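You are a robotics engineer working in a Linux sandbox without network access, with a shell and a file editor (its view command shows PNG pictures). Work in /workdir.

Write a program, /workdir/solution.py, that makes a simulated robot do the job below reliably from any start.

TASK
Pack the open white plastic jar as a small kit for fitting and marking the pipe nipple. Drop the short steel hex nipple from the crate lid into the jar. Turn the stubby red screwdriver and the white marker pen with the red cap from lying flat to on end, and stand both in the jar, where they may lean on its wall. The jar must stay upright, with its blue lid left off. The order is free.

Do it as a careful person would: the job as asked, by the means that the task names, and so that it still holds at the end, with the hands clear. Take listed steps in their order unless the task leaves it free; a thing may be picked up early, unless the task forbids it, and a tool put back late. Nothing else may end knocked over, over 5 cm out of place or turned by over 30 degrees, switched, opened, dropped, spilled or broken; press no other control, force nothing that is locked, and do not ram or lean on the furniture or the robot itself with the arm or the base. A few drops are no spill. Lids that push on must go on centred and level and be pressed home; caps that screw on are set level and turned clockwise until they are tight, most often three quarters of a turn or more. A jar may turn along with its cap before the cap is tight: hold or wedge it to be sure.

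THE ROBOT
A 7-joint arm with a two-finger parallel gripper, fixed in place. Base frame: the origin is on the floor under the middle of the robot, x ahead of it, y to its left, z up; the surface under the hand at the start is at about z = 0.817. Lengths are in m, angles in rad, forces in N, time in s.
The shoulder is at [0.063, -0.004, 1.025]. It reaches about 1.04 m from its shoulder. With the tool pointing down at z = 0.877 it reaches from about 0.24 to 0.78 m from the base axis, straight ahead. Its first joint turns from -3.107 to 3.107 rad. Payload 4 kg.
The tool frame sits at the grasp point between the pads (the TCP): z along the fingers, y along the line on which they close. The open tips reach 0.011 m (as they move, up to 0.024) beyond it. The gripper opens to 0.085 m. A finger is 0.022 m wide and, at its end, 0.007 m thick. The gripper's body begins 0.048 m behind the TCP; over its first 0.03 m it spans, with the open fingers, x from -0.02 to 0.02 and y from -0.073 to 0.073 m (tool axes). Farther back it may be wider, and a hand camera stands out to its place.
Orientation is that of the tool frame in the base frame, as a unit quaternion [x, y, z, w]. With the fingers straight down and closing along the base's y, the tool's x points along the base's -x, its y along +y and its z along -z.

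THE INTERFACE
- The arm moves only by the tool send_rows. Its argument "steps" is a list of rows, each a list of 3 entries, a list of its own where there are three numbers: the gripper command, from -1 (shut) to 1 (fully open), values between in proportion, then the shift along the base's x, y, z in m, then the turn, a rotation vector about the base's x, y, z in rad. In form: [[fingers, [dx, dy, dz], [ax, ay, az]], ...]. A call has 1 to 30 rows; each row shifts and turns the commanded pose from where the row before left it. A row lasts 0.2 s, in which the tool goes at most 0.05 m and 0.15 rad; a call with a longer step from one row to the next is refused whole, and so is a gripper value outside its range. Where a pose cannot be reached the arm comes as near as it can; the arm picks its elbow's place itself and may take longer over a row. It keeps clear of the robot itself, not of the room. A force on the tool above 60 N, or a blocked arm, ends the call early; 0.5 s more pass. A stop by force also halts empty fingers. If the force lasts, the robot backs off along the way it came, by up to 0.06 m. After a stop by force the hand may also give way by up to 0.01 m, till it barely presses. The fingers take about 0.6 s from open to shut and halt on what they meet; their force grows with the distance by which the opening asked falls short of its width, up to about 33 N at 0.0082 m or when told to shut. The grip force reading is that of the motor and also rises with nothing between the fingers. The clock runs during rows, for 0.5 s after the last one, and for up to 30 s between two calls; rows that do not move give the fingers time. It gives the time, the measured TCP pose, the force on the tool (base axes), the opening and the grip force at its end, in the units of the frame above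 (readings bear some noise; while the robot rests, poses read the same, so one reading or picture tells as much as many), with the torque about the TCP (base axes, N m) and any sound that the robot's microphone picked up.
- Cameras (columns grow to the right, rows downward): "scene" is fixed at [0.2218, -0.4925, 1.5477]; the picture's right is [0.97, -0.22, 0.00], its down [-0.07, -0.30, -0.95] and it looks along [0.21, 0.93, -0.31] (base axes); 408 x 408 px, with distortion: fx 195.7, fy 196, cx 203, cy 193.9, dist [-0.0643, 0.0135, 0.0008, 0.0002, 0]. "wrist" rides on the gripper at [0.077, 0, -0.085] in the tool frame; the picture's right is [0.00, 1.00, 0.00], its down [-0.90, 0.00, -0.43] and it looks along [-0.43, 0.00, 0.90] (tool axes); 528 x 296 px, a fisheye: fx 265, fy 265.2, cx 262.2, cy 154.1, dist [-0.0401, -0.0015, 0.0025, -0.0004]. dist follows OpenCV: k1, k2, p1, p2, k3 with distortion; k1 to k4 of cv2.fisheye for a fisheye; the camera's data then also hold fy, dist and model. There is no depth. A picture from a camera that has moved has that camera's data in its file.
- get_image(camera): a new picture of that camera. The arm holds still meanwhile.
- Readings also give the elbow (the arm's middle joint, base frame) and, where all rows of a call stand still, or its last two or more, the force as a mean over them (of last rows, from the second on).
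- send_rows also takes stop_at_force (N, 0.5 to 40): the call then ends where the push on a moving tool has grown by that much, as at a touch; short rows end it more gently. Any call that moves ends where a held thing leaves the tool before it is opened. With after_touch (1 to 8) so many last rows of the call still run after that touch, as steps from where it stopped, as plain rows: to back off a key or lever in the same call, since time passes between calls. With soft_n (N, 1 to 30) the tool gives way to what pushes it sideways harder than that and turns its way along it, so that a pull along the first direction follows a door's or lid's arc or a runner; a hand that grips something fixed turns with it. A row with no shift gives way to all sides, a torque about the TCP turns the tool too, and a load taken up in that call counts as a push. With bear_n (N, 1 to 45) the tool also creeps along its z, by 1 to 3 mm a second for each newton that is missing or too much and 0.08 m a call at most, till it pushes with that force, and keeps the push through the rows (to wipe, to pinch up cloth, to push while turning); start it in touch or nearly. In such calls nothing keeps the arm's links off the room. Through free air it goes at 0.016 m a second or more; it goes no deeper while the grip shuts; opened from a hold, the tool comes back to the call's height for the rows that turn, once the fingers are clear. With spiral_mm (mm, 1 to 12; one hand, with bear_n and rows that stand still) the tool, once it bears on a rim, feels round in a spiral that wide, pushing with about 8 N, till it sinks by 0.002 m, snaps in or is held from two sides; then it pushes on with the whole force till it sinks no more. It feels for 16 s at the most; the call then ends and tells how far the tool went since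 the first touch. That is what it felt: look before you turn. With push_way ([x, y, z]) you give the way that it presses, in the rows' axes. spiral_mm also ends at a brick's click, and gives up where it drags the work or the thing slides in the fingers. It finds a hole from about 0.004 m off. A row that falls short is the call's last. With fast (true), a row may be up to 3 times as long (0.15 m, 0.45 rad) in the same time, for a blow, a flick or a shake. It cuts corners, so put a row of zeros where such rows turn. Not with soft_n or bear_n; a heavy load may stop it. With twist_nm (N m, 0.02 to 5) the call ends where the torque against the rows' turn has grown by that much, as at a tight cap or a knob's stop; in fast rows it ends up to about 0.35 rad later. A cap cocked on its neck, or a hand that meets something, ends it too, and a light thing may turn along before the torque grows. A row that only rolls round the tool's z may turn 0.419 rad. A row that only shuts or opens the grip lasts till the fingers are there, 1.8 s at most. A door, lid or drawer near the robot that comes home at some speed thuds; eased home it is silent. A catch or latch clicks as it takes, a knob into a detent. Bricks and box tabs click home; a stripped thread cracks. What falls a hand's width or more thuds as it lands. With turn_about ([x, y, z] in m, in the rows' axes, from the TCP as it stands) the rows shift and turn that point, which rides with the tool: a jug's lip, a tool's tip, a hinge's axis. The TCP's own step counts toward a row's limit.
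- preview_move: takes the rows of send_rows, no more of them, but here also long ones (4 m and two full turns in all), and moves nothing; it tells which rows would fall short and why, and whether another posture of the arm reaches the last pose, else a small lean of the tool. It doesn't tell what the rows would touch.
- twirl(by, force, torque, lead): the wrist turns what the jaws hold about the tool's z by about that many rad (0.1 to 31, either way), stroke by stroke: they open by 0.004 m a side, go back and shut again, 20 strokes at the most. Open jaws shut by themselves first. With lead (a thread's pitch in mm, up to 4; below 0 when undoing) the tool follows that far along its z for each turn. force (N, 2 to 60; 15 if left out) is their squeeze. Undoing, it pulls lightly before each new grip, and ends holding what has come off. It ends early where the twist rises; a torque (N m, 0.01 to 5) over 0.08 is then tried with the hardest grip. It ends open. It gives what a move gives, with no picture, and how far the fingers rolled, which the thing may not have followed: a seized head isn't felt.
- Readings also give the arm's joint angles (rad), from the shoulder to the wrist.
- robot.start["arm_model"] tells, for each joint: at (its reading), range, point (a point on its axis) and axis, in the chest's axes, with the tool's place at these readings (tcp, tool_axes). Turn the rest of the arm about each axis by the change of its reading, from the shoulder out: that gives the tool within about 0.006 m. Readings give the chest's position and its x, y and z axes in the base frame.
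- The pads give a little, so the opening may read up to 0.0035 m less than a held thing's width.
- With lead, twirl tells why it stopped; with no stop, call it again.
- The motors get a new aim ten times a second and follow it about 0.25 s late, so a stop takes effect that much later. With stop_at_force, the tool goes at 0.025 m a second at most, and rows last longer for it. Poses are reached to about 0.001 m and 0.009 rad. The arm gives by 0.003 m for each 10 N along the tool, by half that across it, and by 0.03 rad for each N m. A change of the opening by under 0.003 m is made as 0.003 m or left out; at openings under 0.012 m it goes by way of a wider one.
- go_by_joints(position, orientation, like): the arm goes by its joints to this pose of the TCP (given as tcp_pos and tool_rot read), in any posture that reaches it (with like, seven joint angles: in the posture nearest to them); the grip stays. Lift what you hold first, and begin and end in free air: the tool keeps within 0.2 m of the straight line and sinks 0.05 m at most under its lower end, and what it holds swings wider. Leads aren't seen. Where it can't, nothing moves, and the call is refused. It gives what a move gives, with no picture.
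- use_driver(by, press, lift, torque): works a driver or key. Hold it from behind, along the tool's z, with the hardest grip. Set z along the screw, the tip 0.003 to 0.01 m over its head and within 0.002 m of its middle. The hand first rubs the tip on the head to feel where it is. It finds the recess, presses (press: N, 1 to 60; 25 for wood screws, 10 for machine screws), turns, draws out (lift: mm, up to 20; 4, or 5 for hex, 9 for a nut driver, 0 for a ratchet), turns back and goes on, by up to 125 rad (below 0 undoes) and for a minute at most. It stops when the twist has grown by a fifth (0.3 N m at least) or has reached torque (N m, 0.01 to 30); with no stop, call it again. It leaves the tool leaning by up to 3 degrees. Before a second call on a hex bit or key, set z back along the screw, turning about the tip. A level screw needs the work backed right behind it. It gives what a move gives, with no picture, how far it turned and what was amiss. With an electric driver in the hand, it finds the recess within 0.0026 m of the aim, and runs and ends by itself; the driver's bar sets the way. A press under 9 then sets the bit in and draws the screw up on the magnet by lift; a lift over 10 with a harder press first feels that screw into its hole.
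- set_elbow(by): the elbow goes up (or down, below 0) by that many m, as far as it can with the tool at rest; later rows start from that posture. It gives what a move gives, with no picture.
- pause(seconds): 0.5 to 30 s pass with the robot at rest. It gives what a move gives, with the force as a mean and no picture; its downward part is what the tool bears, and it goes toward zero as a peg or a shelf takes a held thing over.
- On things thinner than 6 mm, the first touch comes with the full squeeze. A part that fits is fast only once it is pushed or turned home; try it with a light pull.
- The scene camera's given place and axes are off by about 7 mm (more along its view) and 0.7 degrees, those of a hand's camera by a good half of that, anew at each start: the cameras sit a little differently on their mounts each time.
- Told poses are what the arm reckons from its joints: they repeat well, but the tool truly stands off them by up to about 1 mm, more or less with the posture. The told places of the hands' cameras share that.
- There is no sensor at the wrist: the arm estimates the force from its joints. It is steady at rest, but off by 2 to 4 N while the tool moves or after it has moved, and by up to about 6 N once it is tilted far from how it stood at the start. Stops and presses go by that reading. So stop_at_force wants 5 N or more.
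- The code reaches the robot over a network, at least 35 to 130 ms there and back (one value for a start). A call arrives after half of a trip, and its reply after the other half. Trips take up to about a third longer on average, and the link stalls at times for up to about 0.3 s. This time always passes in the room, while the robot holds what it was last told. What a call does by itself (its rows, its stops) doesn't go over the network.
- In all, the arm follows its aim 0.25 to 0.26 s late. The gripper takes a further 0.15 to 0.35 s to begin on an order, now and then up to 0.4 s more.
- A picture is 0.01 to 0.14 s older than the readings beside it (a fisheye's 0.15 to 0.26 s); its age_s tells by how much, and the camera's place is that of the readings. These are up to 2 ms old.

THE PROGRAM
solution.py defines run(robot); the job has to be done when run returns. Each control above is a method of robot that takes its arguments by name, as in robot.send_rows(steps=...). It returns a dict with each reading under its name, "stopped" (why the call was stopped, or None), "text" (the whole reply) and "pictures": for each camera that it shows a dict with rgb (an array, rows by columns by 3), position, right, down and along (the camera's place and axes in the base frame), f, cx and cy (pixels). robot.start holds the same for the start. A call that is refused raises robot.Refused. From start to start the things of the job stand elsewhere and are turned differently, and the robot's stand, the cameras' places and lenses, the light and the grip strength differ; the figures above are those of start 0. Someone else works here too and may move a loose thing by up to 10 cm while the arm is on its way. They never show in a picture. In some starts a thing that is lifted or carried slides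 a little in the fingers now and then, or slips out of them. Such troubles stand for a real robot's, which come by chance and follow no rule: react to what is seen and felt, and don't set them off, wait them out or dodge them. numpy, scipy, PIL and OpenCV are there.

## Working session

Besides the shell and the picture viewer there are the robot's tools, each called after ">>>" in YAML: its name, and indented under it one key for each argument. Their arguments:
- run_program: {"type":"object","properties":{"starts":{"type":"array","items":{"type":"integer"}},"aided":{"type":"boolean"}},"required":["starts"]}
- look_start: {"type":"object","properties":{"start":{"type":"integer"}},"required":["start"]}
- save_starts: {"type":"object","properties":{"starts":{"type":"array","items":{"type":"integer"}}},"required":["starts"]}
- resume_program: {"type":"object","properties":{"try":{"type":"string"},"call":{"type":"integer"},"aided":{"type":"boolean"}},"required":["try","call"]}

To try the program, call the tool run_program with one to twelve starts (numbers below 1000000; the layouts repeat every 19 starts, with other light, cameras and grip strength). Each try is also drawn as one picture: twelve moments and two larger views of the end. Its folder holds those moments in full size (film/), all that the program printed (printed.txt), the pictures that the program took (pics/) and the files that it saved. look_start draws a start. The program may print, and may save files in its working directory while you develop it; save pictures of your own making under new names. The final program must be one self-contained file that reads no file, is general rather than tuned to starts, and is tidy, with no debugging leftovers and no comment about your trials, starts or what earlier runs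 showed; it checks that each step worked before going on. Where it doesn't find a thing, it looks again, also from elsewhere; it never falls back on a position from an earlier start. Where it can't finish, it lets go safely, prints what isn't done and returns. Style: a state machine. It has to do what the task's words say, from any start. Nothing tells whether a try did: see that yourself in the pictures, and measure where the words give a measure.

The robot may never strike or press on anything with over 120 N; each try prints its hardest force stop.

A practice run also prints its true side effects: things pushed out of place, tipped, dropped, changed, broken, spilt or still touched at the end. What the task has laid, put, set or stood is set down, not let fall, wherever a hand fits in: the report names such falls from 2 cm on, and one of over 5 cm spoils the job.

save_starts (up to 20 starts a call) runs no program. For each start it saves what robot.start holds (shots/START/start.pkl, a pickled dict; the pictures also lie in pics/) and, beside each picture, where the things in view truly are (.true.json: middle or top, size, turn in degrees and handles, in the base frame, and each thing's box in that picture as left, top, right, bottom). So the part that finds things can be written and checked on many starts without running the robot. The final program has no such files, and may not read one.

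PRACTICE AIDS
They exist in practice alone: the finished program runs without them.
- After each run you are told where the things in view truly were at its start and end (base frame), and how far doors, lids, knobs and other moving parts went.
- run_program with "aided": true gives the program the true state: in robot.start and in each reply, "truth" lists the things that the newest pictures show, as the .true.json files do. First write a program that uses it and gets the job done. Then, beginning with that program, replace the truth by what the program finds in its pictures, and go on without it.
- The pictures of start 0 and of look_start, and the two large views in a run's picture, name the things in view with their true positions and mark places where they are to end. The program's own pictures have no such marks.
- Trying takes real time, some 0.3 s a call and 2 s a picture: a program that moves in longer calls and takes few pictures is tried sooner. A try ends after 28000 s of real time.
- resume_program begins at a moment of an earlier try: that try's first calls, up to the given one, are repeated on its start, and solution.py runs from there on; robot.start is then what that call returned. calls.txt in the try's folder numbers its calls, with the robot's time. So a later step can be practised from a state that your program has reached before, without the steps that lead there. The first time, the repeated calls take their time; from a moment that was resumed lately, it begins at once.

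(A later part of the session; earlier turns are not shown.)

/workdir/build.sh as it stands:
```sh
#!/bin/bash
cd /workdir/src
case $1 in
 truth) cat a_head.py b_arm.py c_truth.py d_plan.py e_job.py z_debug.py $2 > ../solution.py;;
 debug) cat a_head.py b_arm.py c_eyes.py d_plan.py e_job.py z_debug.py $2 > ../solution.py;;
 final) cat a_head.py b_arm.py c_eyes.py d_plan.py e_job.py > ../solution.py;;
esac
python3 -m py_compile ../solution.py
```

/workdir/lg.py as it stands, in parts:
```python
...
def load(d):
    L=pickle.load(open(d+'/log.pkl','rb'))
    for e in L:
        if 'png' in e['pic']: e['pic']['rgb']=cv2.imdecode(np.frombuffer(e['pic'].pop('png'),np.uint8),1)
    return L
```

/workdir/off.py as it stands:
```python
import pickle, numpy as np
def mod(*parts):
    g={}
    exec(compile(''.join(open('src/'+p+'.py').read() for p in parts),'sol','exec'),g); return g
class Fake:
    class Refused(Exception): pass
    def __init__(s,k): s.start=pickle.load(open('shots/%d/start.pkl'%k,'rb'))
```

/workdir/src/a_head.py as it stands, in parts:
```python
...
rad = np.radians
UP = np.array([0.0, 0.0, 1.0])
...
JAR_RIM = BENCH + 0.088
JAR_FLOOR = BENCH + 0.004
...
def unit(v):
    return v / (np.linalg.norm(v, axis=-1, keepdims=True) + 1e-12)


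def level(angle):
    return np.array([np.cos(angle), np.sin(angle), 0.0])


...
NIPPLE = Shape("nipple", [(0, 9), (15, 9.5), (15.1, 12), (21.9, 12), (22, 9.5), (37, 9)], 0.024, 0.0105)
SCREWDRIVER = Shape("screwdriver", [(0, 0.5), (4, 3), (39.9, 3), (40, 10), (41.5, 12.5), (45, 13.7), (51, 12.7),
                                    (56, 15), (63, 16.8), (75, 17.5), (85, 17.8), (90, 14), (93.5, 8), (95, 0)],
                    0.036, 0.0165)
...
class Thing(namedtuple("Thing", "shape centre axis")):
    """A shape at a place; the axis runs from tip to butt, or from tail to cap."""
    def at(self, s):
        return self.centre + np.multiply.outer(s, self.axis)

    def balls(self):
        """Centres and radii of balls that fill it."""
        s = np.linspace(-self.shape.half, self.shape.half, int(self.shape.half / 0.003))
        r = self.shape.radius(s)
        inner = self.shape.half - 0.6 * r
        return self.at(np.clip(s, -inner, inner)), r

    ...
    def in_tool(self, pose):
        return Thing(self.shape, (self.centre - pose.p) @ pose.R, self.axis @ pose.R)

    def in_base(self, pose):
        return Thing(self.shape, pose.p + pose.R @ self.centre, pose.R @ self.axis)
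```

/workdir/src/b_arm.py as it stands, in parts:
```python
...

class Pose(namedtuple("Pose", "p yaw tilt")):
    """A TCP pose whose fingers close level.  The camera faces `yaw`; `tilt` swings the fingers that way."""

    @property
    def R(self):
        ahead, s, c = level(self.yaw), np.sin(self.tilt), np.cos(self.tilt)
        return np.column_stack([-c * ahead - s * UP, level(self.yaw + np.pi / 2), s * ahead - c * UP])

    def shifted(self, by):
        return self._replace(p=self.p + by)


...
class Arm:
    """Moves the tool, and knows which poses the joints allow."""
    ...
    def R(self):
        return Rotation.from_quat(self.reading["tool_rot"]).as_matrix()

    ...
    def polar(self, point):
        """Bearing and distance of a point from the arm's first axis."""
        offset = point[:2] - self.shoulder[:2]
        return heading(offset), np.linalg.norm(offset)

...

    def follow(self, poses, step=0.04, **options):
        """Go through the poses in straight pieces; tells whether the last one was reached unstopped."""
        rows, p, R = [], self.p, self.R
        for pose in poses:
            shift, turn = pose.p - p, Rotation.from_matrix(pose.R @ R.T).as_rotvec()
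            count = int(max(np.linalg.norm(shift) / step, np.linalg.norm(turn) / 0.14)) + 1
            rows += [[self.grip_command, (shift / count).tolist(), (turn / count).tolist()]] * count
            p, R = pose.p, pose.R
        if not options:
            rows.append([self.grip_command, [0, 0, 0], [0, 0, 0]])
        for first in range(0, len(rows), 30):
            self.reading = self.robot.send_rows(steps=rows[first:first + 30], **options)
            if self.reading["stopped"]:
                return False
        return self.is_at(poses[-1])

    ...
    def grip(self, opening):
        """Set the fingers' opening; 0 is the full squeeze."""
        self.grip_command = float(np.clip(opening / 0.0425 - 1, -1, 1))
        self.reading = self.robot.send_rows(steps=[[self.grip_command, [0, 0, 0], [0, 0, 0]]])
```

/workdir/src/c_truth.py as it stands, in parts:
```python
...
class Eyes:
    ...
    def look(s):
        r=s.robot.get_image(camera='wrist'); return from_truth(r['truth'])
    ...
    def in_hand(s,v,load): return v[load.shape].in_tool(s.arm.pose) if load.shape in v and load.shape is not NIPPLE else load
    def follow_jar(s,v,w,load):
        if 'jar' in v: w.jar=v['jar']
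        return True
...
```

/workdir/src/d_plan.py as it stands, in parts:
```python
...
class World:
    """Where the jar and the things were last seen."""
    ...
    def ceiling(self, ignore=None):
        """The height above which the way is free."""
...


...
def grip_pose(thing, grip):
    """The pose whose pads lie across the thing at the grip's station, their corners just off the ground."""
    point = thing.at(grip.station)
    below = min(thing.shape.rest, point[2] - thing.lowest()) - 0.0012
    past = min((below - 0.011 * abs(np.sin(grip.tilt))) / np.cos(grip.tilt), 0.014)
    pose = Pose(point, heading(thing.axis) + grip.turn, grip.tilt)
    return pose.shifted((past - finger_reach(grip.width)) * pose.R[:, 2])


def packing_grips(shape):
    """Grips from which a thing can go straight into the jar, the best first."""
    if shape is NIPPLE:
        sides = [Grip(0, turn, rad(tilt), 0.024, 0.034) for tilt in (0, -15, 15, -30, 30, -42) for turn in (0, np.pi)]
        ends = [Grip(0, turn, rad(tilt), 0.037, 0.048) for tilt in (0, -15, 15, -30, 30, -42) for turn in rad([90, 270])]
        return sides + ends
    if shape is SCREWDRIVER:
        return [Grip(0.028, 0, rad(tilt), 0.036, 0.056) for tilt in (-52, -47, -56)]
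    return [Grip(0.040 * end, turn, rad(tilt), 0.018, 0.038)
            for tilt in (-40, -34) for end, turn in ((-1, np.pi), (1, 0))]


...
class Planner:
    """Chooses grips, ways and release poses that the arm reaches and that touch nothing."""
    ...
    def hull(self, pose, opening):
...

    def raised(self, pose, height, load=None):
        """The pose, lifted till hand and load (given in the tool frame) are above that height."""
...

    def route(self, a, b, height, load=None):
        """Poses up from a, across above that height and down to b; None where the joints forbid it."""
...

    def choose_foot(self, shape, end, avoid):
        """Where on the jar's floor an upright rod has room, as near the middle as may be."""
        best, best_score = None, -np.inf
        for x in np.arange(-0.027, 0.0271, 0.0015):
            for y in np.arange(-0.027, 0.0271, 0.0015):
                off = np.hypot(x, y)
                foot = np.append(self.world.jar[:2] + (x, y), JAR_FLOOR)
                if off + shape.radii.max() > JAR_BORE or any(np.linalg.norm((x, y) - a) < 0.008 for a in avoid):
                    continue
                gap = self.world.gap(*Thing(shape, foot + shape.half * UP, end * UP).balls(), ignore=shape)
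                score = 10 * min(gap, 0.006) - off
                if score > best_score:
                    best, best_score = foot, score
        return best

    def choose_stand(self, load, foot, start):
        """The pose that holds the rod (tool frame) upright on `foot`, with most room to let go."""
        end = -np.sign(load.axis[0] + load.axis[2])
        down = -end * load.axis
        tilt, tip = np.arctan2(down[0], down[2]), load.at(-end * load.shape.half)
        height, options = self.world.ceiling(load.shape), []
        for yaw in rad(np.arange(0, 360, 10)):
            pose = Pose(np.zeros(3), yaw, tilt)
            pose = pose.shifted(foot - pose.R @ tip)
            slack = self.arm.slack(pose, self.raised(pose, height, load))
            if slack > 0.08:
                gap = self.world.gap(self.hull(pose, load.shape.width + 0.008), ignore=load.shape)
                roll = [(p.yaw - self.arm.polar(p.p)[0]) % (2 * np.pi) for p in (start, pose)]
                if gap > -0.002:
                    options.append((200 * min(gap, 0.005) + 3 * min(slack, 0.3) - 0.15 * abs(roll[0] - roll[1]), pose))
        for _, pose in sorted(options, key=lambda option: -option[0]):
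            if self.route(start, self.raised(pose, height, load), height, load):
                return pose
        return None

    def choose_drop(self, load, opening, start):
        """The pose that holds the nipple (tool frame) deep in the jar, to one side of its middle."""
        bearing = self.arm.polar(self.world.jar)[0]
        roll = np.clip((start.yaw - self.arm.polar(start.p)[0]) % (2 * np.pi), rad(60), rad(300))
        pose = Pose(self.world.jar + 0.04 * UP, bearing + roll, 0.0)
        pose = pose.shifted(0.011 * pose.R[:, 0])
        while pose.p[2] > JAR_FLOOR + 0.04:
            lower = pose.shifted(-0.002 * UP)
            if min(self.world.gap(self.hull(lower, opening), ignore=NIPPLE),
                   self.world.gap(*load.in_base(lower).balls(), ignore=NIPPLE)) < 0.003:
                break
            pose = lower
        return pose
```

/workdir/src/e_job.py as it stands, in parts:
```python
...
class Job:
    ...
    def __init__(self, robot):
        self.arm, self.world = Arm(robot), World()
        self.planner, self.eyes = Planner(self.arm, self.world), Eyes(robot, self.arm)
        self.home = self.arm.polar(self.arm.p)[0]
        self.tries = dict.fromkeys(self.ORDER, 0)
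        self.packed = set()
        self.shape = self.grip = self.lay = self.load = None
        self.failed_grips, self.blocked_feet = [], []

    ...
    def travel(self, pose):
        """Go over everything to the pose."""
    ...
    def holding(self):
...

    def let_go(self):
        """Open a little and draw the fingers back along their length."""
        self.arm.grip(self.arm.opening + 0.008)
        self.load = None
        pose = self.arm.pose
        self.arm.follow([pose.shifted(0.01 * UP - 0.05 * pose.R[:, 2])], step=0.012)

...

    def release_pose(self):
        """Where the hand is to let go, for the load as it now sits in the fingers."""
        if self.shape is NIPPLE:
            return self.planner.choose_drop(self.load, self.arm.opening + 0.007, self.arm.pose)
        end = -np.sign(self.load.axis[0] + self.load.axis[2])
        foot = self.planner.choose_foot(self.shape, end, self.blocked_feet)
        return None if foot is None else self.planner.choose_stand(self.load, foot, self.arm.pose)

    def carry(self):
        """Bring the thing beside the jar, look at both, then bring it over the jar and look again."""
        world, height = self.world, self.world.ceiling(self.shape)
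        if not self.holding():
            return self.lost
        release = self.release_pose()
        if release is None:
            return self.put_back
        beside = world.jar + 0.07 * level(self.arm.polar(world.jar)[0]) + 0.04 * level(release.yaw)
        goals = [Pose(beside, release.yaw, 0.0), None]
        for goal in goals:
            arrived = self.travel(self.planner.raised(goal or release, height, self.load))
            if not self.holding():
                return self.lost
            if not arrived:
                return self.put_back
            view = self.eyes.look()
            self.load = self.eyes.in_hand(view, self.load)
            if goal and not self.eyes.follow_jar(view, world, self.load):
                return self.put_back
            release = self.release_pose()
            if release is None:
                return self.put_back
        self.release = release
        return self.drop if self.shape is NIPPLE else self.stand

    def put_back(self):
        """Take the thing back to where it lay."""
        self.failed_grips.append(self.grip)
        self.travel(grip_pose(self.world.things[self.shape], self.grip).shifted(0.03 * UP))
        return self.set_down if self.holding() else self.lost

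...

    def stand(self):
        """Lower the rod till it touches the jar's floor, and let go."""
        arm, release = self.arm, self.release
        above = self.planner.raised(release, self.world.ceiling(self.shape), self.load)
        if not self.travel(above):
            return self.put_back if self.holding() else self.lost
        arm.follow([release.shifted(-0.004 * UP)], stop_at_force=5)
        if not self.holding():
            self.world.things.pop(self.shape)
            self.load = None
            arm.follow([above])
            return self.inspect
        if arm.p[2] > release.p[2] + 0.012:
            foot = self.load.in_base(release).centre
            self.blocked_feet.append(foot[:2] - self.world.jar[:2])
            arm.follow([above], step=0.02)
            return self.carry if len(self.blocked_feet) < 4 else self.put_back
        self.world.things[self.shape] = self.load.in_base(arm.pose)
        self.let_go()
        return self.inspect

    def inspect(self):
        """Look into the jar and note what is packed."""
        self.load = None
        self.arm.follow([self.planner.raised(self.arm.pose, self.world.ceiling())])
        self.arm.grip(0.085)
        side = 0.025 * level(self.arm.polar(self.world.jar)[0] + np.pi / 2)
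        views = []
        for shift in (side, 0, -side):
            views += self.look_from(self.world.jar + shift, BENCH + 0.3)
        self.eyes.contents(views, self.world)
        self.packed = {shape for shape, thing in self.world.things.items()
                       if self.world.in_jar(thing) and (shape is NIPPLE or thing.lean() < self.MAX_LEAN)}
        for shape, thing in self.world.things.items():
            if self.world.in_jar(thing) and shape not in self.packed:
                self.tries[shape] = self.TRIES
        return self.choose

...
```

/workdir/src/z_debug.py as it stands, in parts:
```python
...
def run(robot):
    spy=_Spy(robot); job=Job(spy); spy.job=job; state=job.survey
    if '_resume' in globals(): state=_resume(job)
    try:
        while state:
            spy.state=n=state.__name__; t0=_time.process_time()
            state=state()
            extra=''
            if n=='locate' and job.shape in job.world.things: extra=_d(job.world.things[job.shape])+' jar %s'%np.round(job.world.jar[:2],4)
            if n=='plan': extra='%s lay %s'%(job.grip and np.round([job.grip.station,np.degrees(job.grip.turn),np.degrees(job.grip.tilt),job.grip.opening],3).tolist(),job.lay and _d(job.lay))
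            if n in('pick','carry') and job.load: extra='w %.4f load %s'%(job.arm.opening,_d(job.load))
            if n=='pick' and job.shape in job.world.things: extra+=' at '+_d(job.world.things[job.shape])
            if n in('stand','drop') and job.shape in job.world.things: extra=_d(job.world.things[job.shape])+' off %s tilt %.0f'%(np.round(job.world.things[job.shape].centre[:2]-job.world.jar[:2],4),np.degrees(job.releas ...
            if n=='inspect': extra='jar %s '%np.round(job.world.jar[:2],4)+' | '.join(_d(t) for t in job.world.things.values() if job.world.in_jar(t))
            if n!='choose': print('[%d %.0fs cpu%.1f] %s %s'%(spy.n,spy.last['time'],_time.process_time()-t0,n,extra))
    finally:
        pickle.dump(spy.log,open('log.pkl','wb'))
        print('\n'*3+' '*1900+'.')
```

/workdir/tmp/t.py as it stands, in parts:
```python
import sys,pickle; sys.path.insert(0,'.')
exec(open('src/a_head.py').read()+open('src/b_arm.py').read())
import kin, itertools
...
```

```bash
cd /workdir && python3 - <<'E'
import re
def sub(f,a,b):
    s=open(f).read(); assert s.count(a)==1,(f,a,s.count(a)); open(f,'w').write(s.replace(a,b))
sub('src/b_arm.py','''class Pose(namedtuple("Pose", "p yaw tilt")):
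    """A TCP pose whose fingers close level.  The camera faces `yaw`; `tilt` swings the fingers that way."""
''','''class Pose(namedtuple("Pose", "p yaw tilt bank", defaults=[0.0])):
    """A TCP pose.  The camera faces `yaw`; `tilt` swings the fingers that way and `bank` to the left of it."""
''')
sub('src/b_arm.py','''        return np.column_stack([-c * ahead - s * UP, level(self.yaw + np.pi / 2), s * ahead - c * UP])
''','''        up = np.cos(self.bank) * UP - np.sin(self.bank) * level(self.yaw + np.pi / 2)
        return np.column_stack([-c * ahead - s * up, np.cross(up, ahead), s * ahead - c * up])
''')
s=open('src/d_plan.py').read()
i=s.index('    def choose_foot'); j=s.index('    def choose_drop')
s=s[:i]+'''    def choose_foot(self, rod, top, avoid):
        """The place on the jar's floor, as near the middle as may be, where the rod has room.

        `rod` gives its shape and its upper end; it points at `top`, or straight up without one.
        """
        shape, end = rod
        best, best_score = None, -np.inf
        for x in np.arange(-0.027, 0.0271, 0.0015):
            for y in np.arange(-0.027, 0.0271, 0.0015):
                off = np.hypot(x, y)
                foot = np.append(self.world.jar[:2] + (x, y), JAR_FLOOR)
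                if off > 0.028 or any(np.linalg.norm((x, y) - spot) < 0.008 for spot in avoid):
                    continue
                way = UP if top is None else unit(top - foot)
                gap = self.world.gap(*Thing(shape, foot + shape.half * way, end * way).balls(), ignore=shape)
                score = 10 * min(gap, 0.006) - off
                if score > best_score:
                    best, best_score = foot, score
        return best

    def choose_stand(self, load, start, avoid):
        """Poses for going into the jar and for letting go of the rod (tool frame), or None.

        The marker stands on its flat end wherever there is room.  The screwdriver is safe from
        skidding only with its tip in the middle: it goes in beside the nipple and shoves it away.
        """
        world, shape, end = self.world, load.shape, upper_end(load)
        pointed = shape is SCREWDRIVER
        foot = np.append(world.jar[:2], JAR_FLOOR) if pointed else self.choose_foot((shape, end), None, avoid)
        height, options = world.ceiling(shape), []
        for yaw in rad(np.arange(0, 360, 10)):
            top = foot + 0.075 * UP + (0.007 * level(yaw) if pointed else 0)
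            pose = standing_pose(load, yaw, foot, top)
            slack = self.arm.slack(pose, self.raised(pose, height, load))
            if slack > 0.1:
                gap = world.gap(self.hull(pose, shape.width + 0.006), ignore=shape)
                roll = [(p.yaw - self.arm.polar(p.p)[0]) % (2 * np.pi) for p in (start, pose)]
                score = 200 * min(gap, 0.005) + 3 * min(slack, 0.45) - 0.15 * abs(roll[0] - roll[1])
                if gap > -0.003:
                    options.append((score, pose, top))
        for _, pose, top in sorted(options, key=lambda option: -option[0]):
            if self.route(start, self.raised(pose, height, load), height, load):
                entry = standing_pose(load, pose.yaw, self.choose_foot((shape, end), top, avoid), top) if pointed else pose
                if self.arm.slack(entry, self.raised(entry, height, load)) > 0.03:
                    return entry, pose
        return None

'''+s[j:]
s=s.replace('''def packing_grips(shape):''','''def upper_end(load):
    """The end (+1 or -1) of a rod, given in the tool frame, that is in the fingers and will be on top."""
    return -np.sign(load.axis[0] + load.axis[2])


def standing_pose(load, yaw, foot, top):
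    """The pose that holds the rod (tool frame) with its free end on `foot`, pointing at `top`."""
    end, way = upper_end(load), unit(top - foot)
    tilt = np.arctan2(-end * load.axis[0], -end * load.axis[2]) - np.arcsin(way @ level(yaw))
    pose = Pose(np.zeros(3), yaw, tilt, -np.arctan2(way @ level(yaw + np.pi / 2), way[2]))
    return pose.shifted(foot - pose.R @ load.at(-end * load.shape.half))


def packing_grips(shape):''')
s=s.replace("pose = pose.shifted(0.011 * pose.R[:, 0])","pose = pose.shifted(0.006 * pose.R[:, 0])")
s=s.replace("        return pose\n","        return pose, pose\n") if False else s
open('src/d_plan.py','w').write(s)

sub('src/e_job.py','''    def release_pose(self):
        """Where the hand is to let go, for the load as it now sits in the fingers."""
        if self.shape is NIPPLE:
            return self.planner.choose_drop(self.load, self.arm.opening + 0.007, self.arm.pose)
        end = -np.sign(self.load.axis[0] + self.load.axis[2])
        foot = self.planner.choose_foot(self.shape, end, self.blocked_feet)
        return None if foot is None else self.planner.choose_stand(self.load, foot, self.arm.pose)
''','''    def aim(self):
        """Choose how to go into the jar and where to let go, for the load as it now sits in the fingers."""
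        if self.shape is NIPPLE:
            poses = [self.planner.choose_drop(self.load, self.arm.opening + 0.006, self.arm.pose)] * 2
        else:
            poses = self.planner.choose_stand(self.load, self.arm.pose, self.blocked_feet)
        self.entry, self.release = poses or (None, None)
        return poses is not None
''')
s=open('src/e_job.py').read()
i=s.index('        release = self.release_pose()\n'); j=s.index('    def put_back')
s=s[:i]+'''        if not self.aim():
            return self.put_back
        beside = world.jar + 0.07 * level(self.arm.polar(world.jar)[0]) + 0.04 * level(self.release.yaw)
        for goal in (Pose(beside, self.release.yaw, 0.0), None):
            arrived = self.travel(self.planner.raised(goal or self.release, height, self.load))
            if not self.holding():
                return self.lost
            if not arrived:
                return self.put_back
            view = self.eyes.look()
            self.load = self.eyes.in_hand(view, self.load)
            if goal and not self.eyes.follow_jar(view, world, self.load) or not self.aim():
                return self.put_back
        return self.drop if self.shape is NIPPLE else self.stand

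'''+s[j:]
i=s.index('    def stand(self)'); j=s.index('    def inspect')
s=s[:i]+'''    def stand(self):
        """Lower the rod till it touches the jar's floor, bring its foot into place, and let go."""
        arm, entry, release = self.arm, self.entry, self.release
        above = [self.planner.raised(pose, self.world.ceiling(self.shape), self.load) for pose in (release, entry)]
        if not (self.travel(above[0]) and arm.follow(above[1:])):
            return self.put_back if self.holding() else self.lost
        arm.follow([entry.shifted(-0.004 * UP)], stop_at_force=5)
        if not self.holding():
            self.world.things.pop(self.shape)
            self.load = None
            arm.follow(above[::-1])
            return self.inspect
        short = (arm.p[2] - entry.p[2]) * UP
        if short[2] > 0.008:
            foot = self.load.in_base(entry).at(-upper_end(self.load) * self.shape.half)
            self.blocked_feet.append(foot[:2] - self.world.jar[:2])
            arm.follow(above[::-1], step=0.02)
            return self.carry if len(self.blocked_feet) < 4 else self.put_back
        if np.linalg.norm(entry.R - release.R) > 0.02:
            arm.follow([pose.shifted(short + 0.003 * UP) for pose in (entry, release)], step=0.002, turn=0.02)
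            arm.follow([release.shifted(short)], step=0.002)
        self.world.things[self.shape] = self.load.in_base(arm.pose)
        self.let_go()
        return self.inspect

'''+s[j:]
s=s.replace("self.arm.grip(self.arm.opening + 0.008)","self.arm.grip(self.arm.opening + 0.007)")
s=s.replace("self.shape = self.grip = self.lay = self.load = None","self.shape = self.grip = self.lay = self.load = self.entry = self.release = None\n        self.views = []")
open('src/e_job.py','w').write(s)
sub('src/b_arm.py','def follow(self, poses, step=0.04, **options):','def follow(self, poses, step=0.04, turn=0.14, **options):')
sub('src/b_arm.py','''            shift, turn = pose.p - p, Rotation.from_matrix(pose.R @ R.T).as_rotvec()
            count = int(max(np.linalg.norm(shift) / step, np.linalg.norm(turn) / 0.14)) + 1
            rows += [[self.grip_command, (shift / count).tolist(), (turn / count).tolist()]] * count
''','''            shift, spin = pose.p - p, Rotation.from_matrix(pose.R @ R.T).as_rotvec()
            count = int(max(np.linalg.norm(shift) / step, np.linalg.norm(spin) / turn)) + 1
            rows += [[self.grip_command, (shift / count).tolist(), (spin / count).tolist()]] * count
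''')
sub('src/z_debug.py',"np.degrees(job.release.tilt))","np.degrees(job.release.tilt))+' yaw %.0f entry %.0f %.0f'%(np.degrees(job.release.yaw),np.degrees(job.entry.tilt),np.degrees(job.entry.bank))")
E
cat > tmp/t1.py <<'E'
import sys,time; sys.path.insert(0,'.')
from off import *
globals().update(mod('a_head','b_arm','c_truth','d_plan'))
arm=Arm(Fake(0)); w=World(); w.jar=np.array([.288,.343,JAR_RIM]); P=Planner(arm,w)
t=Thing(SCREWDRIVER,np.array([.43,.246,.833]),level(rad(94)))
w.things[NIPPLE]=Thing(NIPPLE,np.array([.290,.343,.831]),level(rad(30)))
for g in packing_grips(SCREWDRIVER):
    st=grip_pose(t,g); load=t.in_tool(st); st=st.shifted(.025*UP)
    t0=time.time(); e,r=P.choose_stand(load,st,[]); print(time.time()-t0)
    for p in (e,r):
        b=load.in_base(p); print(np.degrees(p[1:]).round(), (b.at(-b.shape.half)-w.jar).round(4), (b.at(.0275)-w.jar).round(4), w.gap(P.hull(p,.036),ignore=SCREWDRIVER), w.gap(P.hull(p,.043),ignore=SCREWDRIVER), np.linalg.det(p.R))
t=Thing(NIPPLE,np.array([.68,.23,.8105]),level(3.1)); st=grip_pose(t,packing_grips(NIPPLE)[0]); load=t.in_tool(st)
print(load.in_base(P.choose_drop(load,.030,st)).centre)
E
python3 tmp/t1.py; ./build.sh truth
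```

```text
0.19992709159851074
[120.  47.  -2.] [-0.0075  0.018  -0.084 ] [-0.0036  0.0062 -0.01  ] -0.0024628195902435465 -0.0023528913343249663 0.9999999999999997
[120.  33.  -0.] [-0.     0.    -0.084] [-0.0035  0.006  -0.0093] 0.0038428639707850654 0.0008781497389027393 0.9999999999999998
0.25888609886169434
[120.  52.  -2.] [-0.0075  0.018  -0.084 ] [-0.0036  0.0062 -0.01  ] -0.0023762966827987064 -0.002157770539759872 0.9999999999999997
[120.  38.  -0.] [-0.     0.    -0.084] [-0.0035  0.006  -0.0093] 0.0036426694299295237 0.0011838395278955666 1.0
0.18059802055358887
[120.  43.  -2.] [-0.0075  0.018  -0.084 ] [-0.0036  0.0062 -0.01  ] -0.002139343598219129 -0.0021221139068152706 0.9999999999999998
[120.  29.  -0.] [-0.     0.    -0.084] [-0.0035  0.006  -0.0093] 0.0035723156085145508 0.0006133782053478962 0.9999999999999999
[0.29299458 0.34632478 0.87772994]
```

```bash
cd /workdir && python3 - <<'E'
s=open('src/d_plan.py').read()
i=s.index('    def choose_foot'); j=s.index('    def choose_drop')
s=s[:i]+'''    def choose_foot(self, shape, end, avoid):
        """The place on the jar's floor, as near the middle as may be, where the rod has room to go down."""
        best, best_score = None, -np.inf
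        for x in np.arange(-0.027, 0.0271, 0.0015):
            for y in np.arange(-0.027, 0.0271, 0.0015):
                off = np.hypot(x, y)
                foot = np.append(self.world.jar[:2] + (x, y), JAR_FLOOR)
                if off > 0.028 or any(np.linalg.norm((x, y) - spot) < 0.008 for spot in avoid):
                    continue
                way = unit((-x, -y, 0.075)) if shape is SCREWDRIVER else UP
                gap = self.world.gap(*Thing(shape, foot + shape.half * way, end * way).balls(), ignore=shape)
                score = 10 * min(gap, 0.006) - off
                if score > best_score:
                    best, best_score = foot, score
        return best

    def choose_stand(self, load, start, avoid):
        """Poses for going into the jar and for letting go of the rod (tool frame), or None.

        The marker stands on its flat end wherever there is room.  The screwdriver is safe from
        skidding only with its tip in the middle: it goes in beside the nipple and edges it away.
        """
        world, shape = self.world, load.shape
        first = self.choose_foot(shape, upper_end(load), avoid)
        last, lean = (np.append(world.jar[:2], JAR_FLOOR), 0.007) if shape is SCREWDRIVER else (first, 0.0)
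        height, options = world.ceiling(shape), []
        for yaw in rad(np.arange(0, 360, 10)):
            poses = [standing_pose(load, yaw, foot, last + 0.075 * UP + lean * level(yaw)) for foot in (first, last)]
            slack = self.arm.slack(*poses, *(self.raised(pose, height, load) for pose in poses))
            if slack > 0.06:
                gaps = [world.gap(self.hull(pose, shape.width + more), ignore=shape)
                        for pose, more in zip(poses, (0, 0.007))]
                roll = [(p.yaw - self.arm.polar(p.p)[0]) % (2 * np.pi) for p in (start, poses[1])]
                score = 150 * np.minimum(gaps, 0.005).sum() + 3 * min(slack, 0.4) - 0.15 * abs(roll[0] - roll[1])
                if min(gaps) > -0.003:
                    options.append((score, poses))
        for _, poses in sorted(options, key=lambda option: -option[0]):
            if self.route(start, self.raised(poses[1], height, load), height, load):
                return poses
        return None

'''+s[j:]
s=s.replace("way = unit((-x, -y, 0.075))","way = unit(np.array([-x, -y, 0.075]))")
open('src/d_plan.py','w').write(s)
E
python3 tmp/t1.py; ./build.sh truth
```

```text
0.18645882606506348
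[300.  18.  -0.] [-0.0105  0.018  -0.084 ] [ 0.0026 -0.0046 -0.0137] 0.0038728127034388313 0.0008159000969038821 1.0000000000000004
[300.  33.  -0.] [ 0.     0.    -0.084] [ 0.0035 -0.006  -0.0093] 0.0038428639707850654 0.0008781497389027323 1.0
0.18075060844421387
[310.  23.   3.] [-0.0105  0.018  -0.084 ] [ 0.0036 -0.0039 -0.0137] 0.004057290264829476 0.0009777379468168396 1.0000000000000002
[310.  38.  -0.] [ 0.     0.    -0.084] [ 0.0045 -0.0053 -0.0093] 0.0036426694299295237 0.0011838395278955804 1.0
0.18471097946166992
[290.  14.  -3.] [-0.0105  0.018  -0.084 ] [ 0.0016 -0.0051 -0.0137] 0.003714579969970787 0.0006712365708343576 0.9999999999999999
[290.  29.   0.] [ 0.     0.    -0.084] [ 0.0024 -0.0065 -0.0093] 0.0035723156085145577 0.0006133782053479378 1.0
[0.29299458 0.34632478 0.87772994]
```

>>> run_program:
  starts: [1,2,3,4]
  aided: true

```text
start 1: the program ran to its end; ended at 157 s after 108 calls; force stops 0; side effects: none; picture: runs/008_start1/film.png
truly, at the start (base frame, m): steel hex nipple middle [0.732, 0.282, 0.81], turned 88.0 degrees; white parts jar middle [0.348, 0.34, 0.861], turned 111.0 degrees; stubby screwdriver middle [0.46, 0.072, 0.833], turned -55.0 degrees; marker pen middle [0.461, 0.47, 0.826], turned -90.0 degrees
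truly, at the end (base frame, m): steel hex nipple middle [0.318, 0.341, 0.831], turned 153.0 degrees; white parts jar middle [0.34, 0.336, 0.861], turned 113.0 degrees; stubby screwdriver middle [0.351, 0.334, 0.865], turned 167.0 degrees; marker pen middle [0.33, 0.314, 0.882], turned -166.0 degrees; marker cap middle [0.328, 0.314, 0.934], turned -166.0 degrees; 53 mm O-ring middle [0.616, 0.283, 0.804], turned -90.0 degrees; flat flange gasket middle [0.616, 0.285, 0.801], turned -90.0 degrees; 45 mm O-ring middle [0.624, 0.296, 0.808], turned -90.0 degrees; 9 x 16 x 3.5 mm stem seal middle [0.622, 0.291, 0.803], turned -90.0 degrees; 28 x 50 x 5 mm rod seal middle [0.628, 0.397, 0.804], turned -90.0 degrees; o-ring bag middle [0.645, 0.285, 0.804]; grey rubber washer middle [0.634, 0.395, 0.801], turned -90.0 degrees; 28 x 50 x 7 mm rod seal middle [0.646, 0.394, 0.81], turned -90.0 degrees; 46 mm O-ring middle [0.649, 0.399, 0.815], turned -91.0 degrees; 43 x 59 x 6.5 mm piston seal middle [0.615, 0.476, 0.812], turned -90.0 degrees; rod seal bag middle [0.646, 0.387, 0.805]
=-1
[94 134s cpu0.6] carry w 0.0204 load mar c=[0.0303, -0.0002, 0.0491] hd=180 pitch=-40
    call 97 send_rows | stopped in row 3: the force on the tool changed by as much as was aske |  [0.34, 0.2979, 0.9429] 0.0204 [0.1, 5.5, 1.4] 
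[99 145s cpu0.0] stand mar c=[0.3309, 0.3139, 0.8882] hd=120 pitch=90 off [-0.0091 -0.0221] tilt 50 yaw 120 entry 50 -0
[107 156s cpu0.1] inspect jar [0.34  0.336] scr c=[0.351, 0.334, 0.865] hd=-9 pitch=76 | mar c=[0.3298, 0.314, 0.8875] hd=180 pitch=88 | nip c=[0.318, 0.341, 0.831] hd=-117 pitch=0
All three things are in the jar.
[108 157s cpu0.0] finish 



                                                                                                                                                                                                                                                                                                                                                                                                                                                                                                                                                                                                                                                                                                                                                                                                                                                                                                                                                                                                                                                                                                                                                                                                                                                                                                                                                                                                                                                                                                                                                                                                                                                                                                                                                                                                                                                                                                                                                                            .

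start 2: the program ran to its end; ended at 153 s after 106 calls; force stops 0; side effects: none; picture: runs/008_start2/film.png
truly, at the start (base frame, m): steel hex nipple middle [0.732, 0.281, 0.81], turned 88.0 degrees; white parts jar middle [0.321, 0.272, 0.861], turned 75.0 degrees; stubby screwdriver middle [0.509, 0.218, 0.833], turned 131.0 degrees; marker pen middle [0.461, 0.47, 0.826], turned -90.0 degrees; marker cap middle [0.409, 0.469, 0.825], turned -90.0 degrees
truly, at the end (base frame, m): steel hex nipple middle [0.301, 0.255, 0.831], turned 113.0 degrees; white parts jar middle [0.315, 0.269, 0.861], turned 76.0 degrees; stubby screwdriver middle [0.316, 0.27, 0.849], turned -42.0 degrees; marker cap middle [0.338, 0.277, 0.934], turned -168.0 degrees; 53 mm O-ring middle [0.616, 0.283, 0.804], turned -90.0 degrees; flat flange gasket middle [0.617, 0.285, 0.801], turned -90.0 degrees; 45 mm O-ring middle [0.624, 0.296, 0.808], turned -90.0 degrees; 9 x 16 x 3.5 mm stem seal middle [0.622, 0.291, 0.803], turned -90.0 degrees; o-ring bag middle [0.645, 0.285, 0.804]
-179 pitch=-1
[92 130s cpu0.5] carry w 0.0204 load mar c=[0.0312, -0.0, 0.0488] hd=180 pitch=-39
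    call 95 send_rows | stopped in row 3: the force on the tool changed by as much as was aske |  [0.3498, 0.2602, 0.9427] 0.02 [-0.1, 1.7, 1.8] 
[97 141s cpu0.0] stand mar c=[0.3406, 0.2763, 0.8878] hd=120 pitch=90 off [0.0256 0.0073] tilt 51 yaw 120 entry 51 -0
[105 152s cpu0.1] inspect jar [0.315 0.269] scr c=[0.316, 0.27, 0.849] hd=137 pitch=47 | mar c=[0.3389, 0.2779, 0.8875] hd=-135 pitch=88 | nip c=[0.301, 0.255, 0.831] hd=-157 pitch=0
Not packed: screwdriver.
[106 153s cpu0.0] finish 



                                                                                                                                                                                                                                                                                                                                                                                                                                                                                                                                                                                                                                                                                                                                                                                                                                                                                                                                                                                                                                                                                                                                                                                                                                                                                                                                                                                                                                                                                                                                                                                                                                                                                                                                                                                                                                                                                                                                                                           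 .

start 3: the program ran to its end; ended at 222 s after 159 calls; force stops 0; side effects: none; picture: runs/008_start3/film.png
truly, at the start (base frame, m): steel hex nipple middle [0.682, 0.281, 0.81], turned 88.0 degrees; white parts jar middle [0.384, 0.264, 0.861], turned 14.0 degrees; stubby screwdriver middle [0.456, 0.142, 0.833], turned 39.0 degrees; marker pen middle [0.411, 0.47, 0.826], turned -90.0 degrees
truly, at the end (base frame, m): steel hex nipple middle [0.382, 0.295, 0.831], turned -84.0 degrees; white parts jar middle [0.385, 0.273, 0.861], turned 15.0 degrees; stubby screwdriver middle [0.383, 0.272, 0.85], turned 157.0 degrees; marker pen middle [0.378, 0.247, 0.882], turned 168.0 degrees; marker cap middle [0.376, 0.248, 0.934], turned 168.0 degrees; 53 mm O-ring middle [0.566, 0.283, 0.804], turned -90.0 degrees; flat flange gasket middle [0.567, 0.285, 0.801], turned -90.0 degrees; 45 mm O-ring middle [0.574, 0.296, 0.808], turned -90.0 degrees; 9 x 16 x 3.5 mm stem seal middle [0.572, 0.291, 0.803], turned -90.0 degrees; o-ring bag middle [0.595, 0.285, 0.804]; 14 mm O-ring middle [0.614, 0.27, 0.802], turned -90.0 degrees; small o-ring bag middle [0.62, 0.285, 0.802]; 28 x 50 x 5 mm rod seal middle [0.578, 0.397, 0.804], turned -90.0 degrees; 28 x 50 x 7 mm rod seal middle [0.596, 0.393, 0.81], turned -90.0 degrees; 46 mm O-ring middle [0.599, 0.399, 0.815], turned -91.0 degrees; grey rubber washer middle [0.584, 0.395, 0.801], turned -90.0 degrees
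try 51 -0
[145 200s cpu0.5] carry w 0.0200 load mar c=[0.0319, -0.0004, 0.0489] hd=180 pitch=-38
    call 148 send_rows | stopped in row 3: the force on the tool changed by as much as was aske |  [0.3808, 0.228, 0.9431] 0.02 [-2.3, -2.2, 2.3] 
[150 210s cpu0.0] stand mar c=[0.3779, 0.2464, 0.8878] hd=-80 pitch=90 off [-0.0071 -0.0266] tilt 52 yaw 100 entry 52 -0
[158 221s cpu0.1] inspect jar [0.385 0.273] scr c=[0.383, 0.272, 0.85] hd=-22 pitch=46 | mar c=[0.3778, 0.2471, 0.8875] hd=153 pitch=88 | nip c=[0.382, 0.295, 0.831] hd=6 pitch=0
Not packed: screwdriver.
[159 222s cpu0.0] finish 



                                                                                                                                                                                                                                                                                                                                                                                                                                                                                                                                                                                                                                                                                                                                                                                                                                                                                                                                                                                                                                                                                                                                                                                                                                                                                                                                                                                                                                                                                                                                                                                                                                                                                                                                                                                                                                                                          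                                                                                                  .

start 4: the program ran to its end; ended at 181 s after 124 calls; force stops 0; side effects: none; picture: runs/008_start4/film.png
truly, at the start (base frame, m): steel hex nipple middle [0.682, 0.181, 0.81], turned 88.0 degrees; white parts jar middle [0.365, 0.227, 0.861], turned -97.0 degrees; stubby screwdriver middle [0.362, -0.182, 0.833], turned -127.0 degrees; marker pen middle [0.411, 0.37, 0.826], turned -90.0 degrees; marker cap middle [0.359, 0.369, 0.825], turned -90.0 degrees
truly, at the end (base frame, m): steel hex nipple middle [0.368, 0.25, 0.831], turned 91.0 degrees; white parts jar middle [0.366, 0.225, 0.861], turned -96.0 degrees; stubby screwdriver middle [0.372, 0.217, 0.864], turned 129.0 degrees; marker pen middle [0.345, 0.227, 0.882], turned 167.0 degrees; marker cap middle [0.344, 0.227, 0.934], turned 167.0 degrees; 53 mm O-ring middle [0.566, 0.183, 0.804], turned -90.0 degrees; 45 mm O-ring middle [0.574, 0.196, 0.808], turned -90.0 degrees; flat flange gasket middle [0.567, 0.185, 0.801], turned -90.0 degrees; 9 x 16 x 3.5 mm stem seal middle [0.572, 0.191, 0.803], turned -90.0 degrees; o-ring bag middle [0.595, 0.185, 0.804]; 28 x 50 x 5 mm rod seal middle [0.578, 0.297, 0.804], turned -90.0 degrees; grey rubber washer middle [0.584, 0.295, 0.801], turned -90.0 degrees; 46 mm O-ring middle [0.599, 0.299, 0.815], turned -91.0 degrees; 28 x 50 x 7 mm rod seal middle [0.596, 0.293, 0.81], turned -90.0 degrees; rod seal bag middle [0.596, 0.287, 0.805]; small o-ring bag middle [0.62, 0.185, 0.802]

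[108 157s cpu0.7] carry w 0.0194 load mar c=[0.0315, 0.001, 0.0491] hd=-178 pitch=-39
    call 111 send_rows | stopped in row 3: the force on the tool changed by as much as was aske |  [0.3535, 0.2109, 0.9431] 0.0194 [1.8, 1.0, 2.4] 
[113 168s cpu0.0] stand mar c=[0.3463, 0.2278, 0.8877] hd=17 pitch=89 off [-0.0197  0.0028] tilt 51 yaw 110 entry 51 -0
[121 180s cpu0.1] inspect jar [0.366 0.225] scr c=[0.372, 0.217, 0.864] hd=-51 pitch=76 | mar c=[0.3449, 0.227, 0.8875] hd=180 pitch=89 | nip c=[0.368, 0.25, 0.831] hd=-179 pitch=0
All three things are in the jar.
[122 181s cpu0.0] finish 



                                                                                                                                                                                                                                                                                                                                                                                                                                                                                                                                                                                                                                                                                                                                                                                                                                                                                                                                                                                                                                                                                                                                                                                                                                                                                                                                                                                                                                                                                                                                                                                                                                                                                                                                                                                                                                                                           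                                                                                                 .
```

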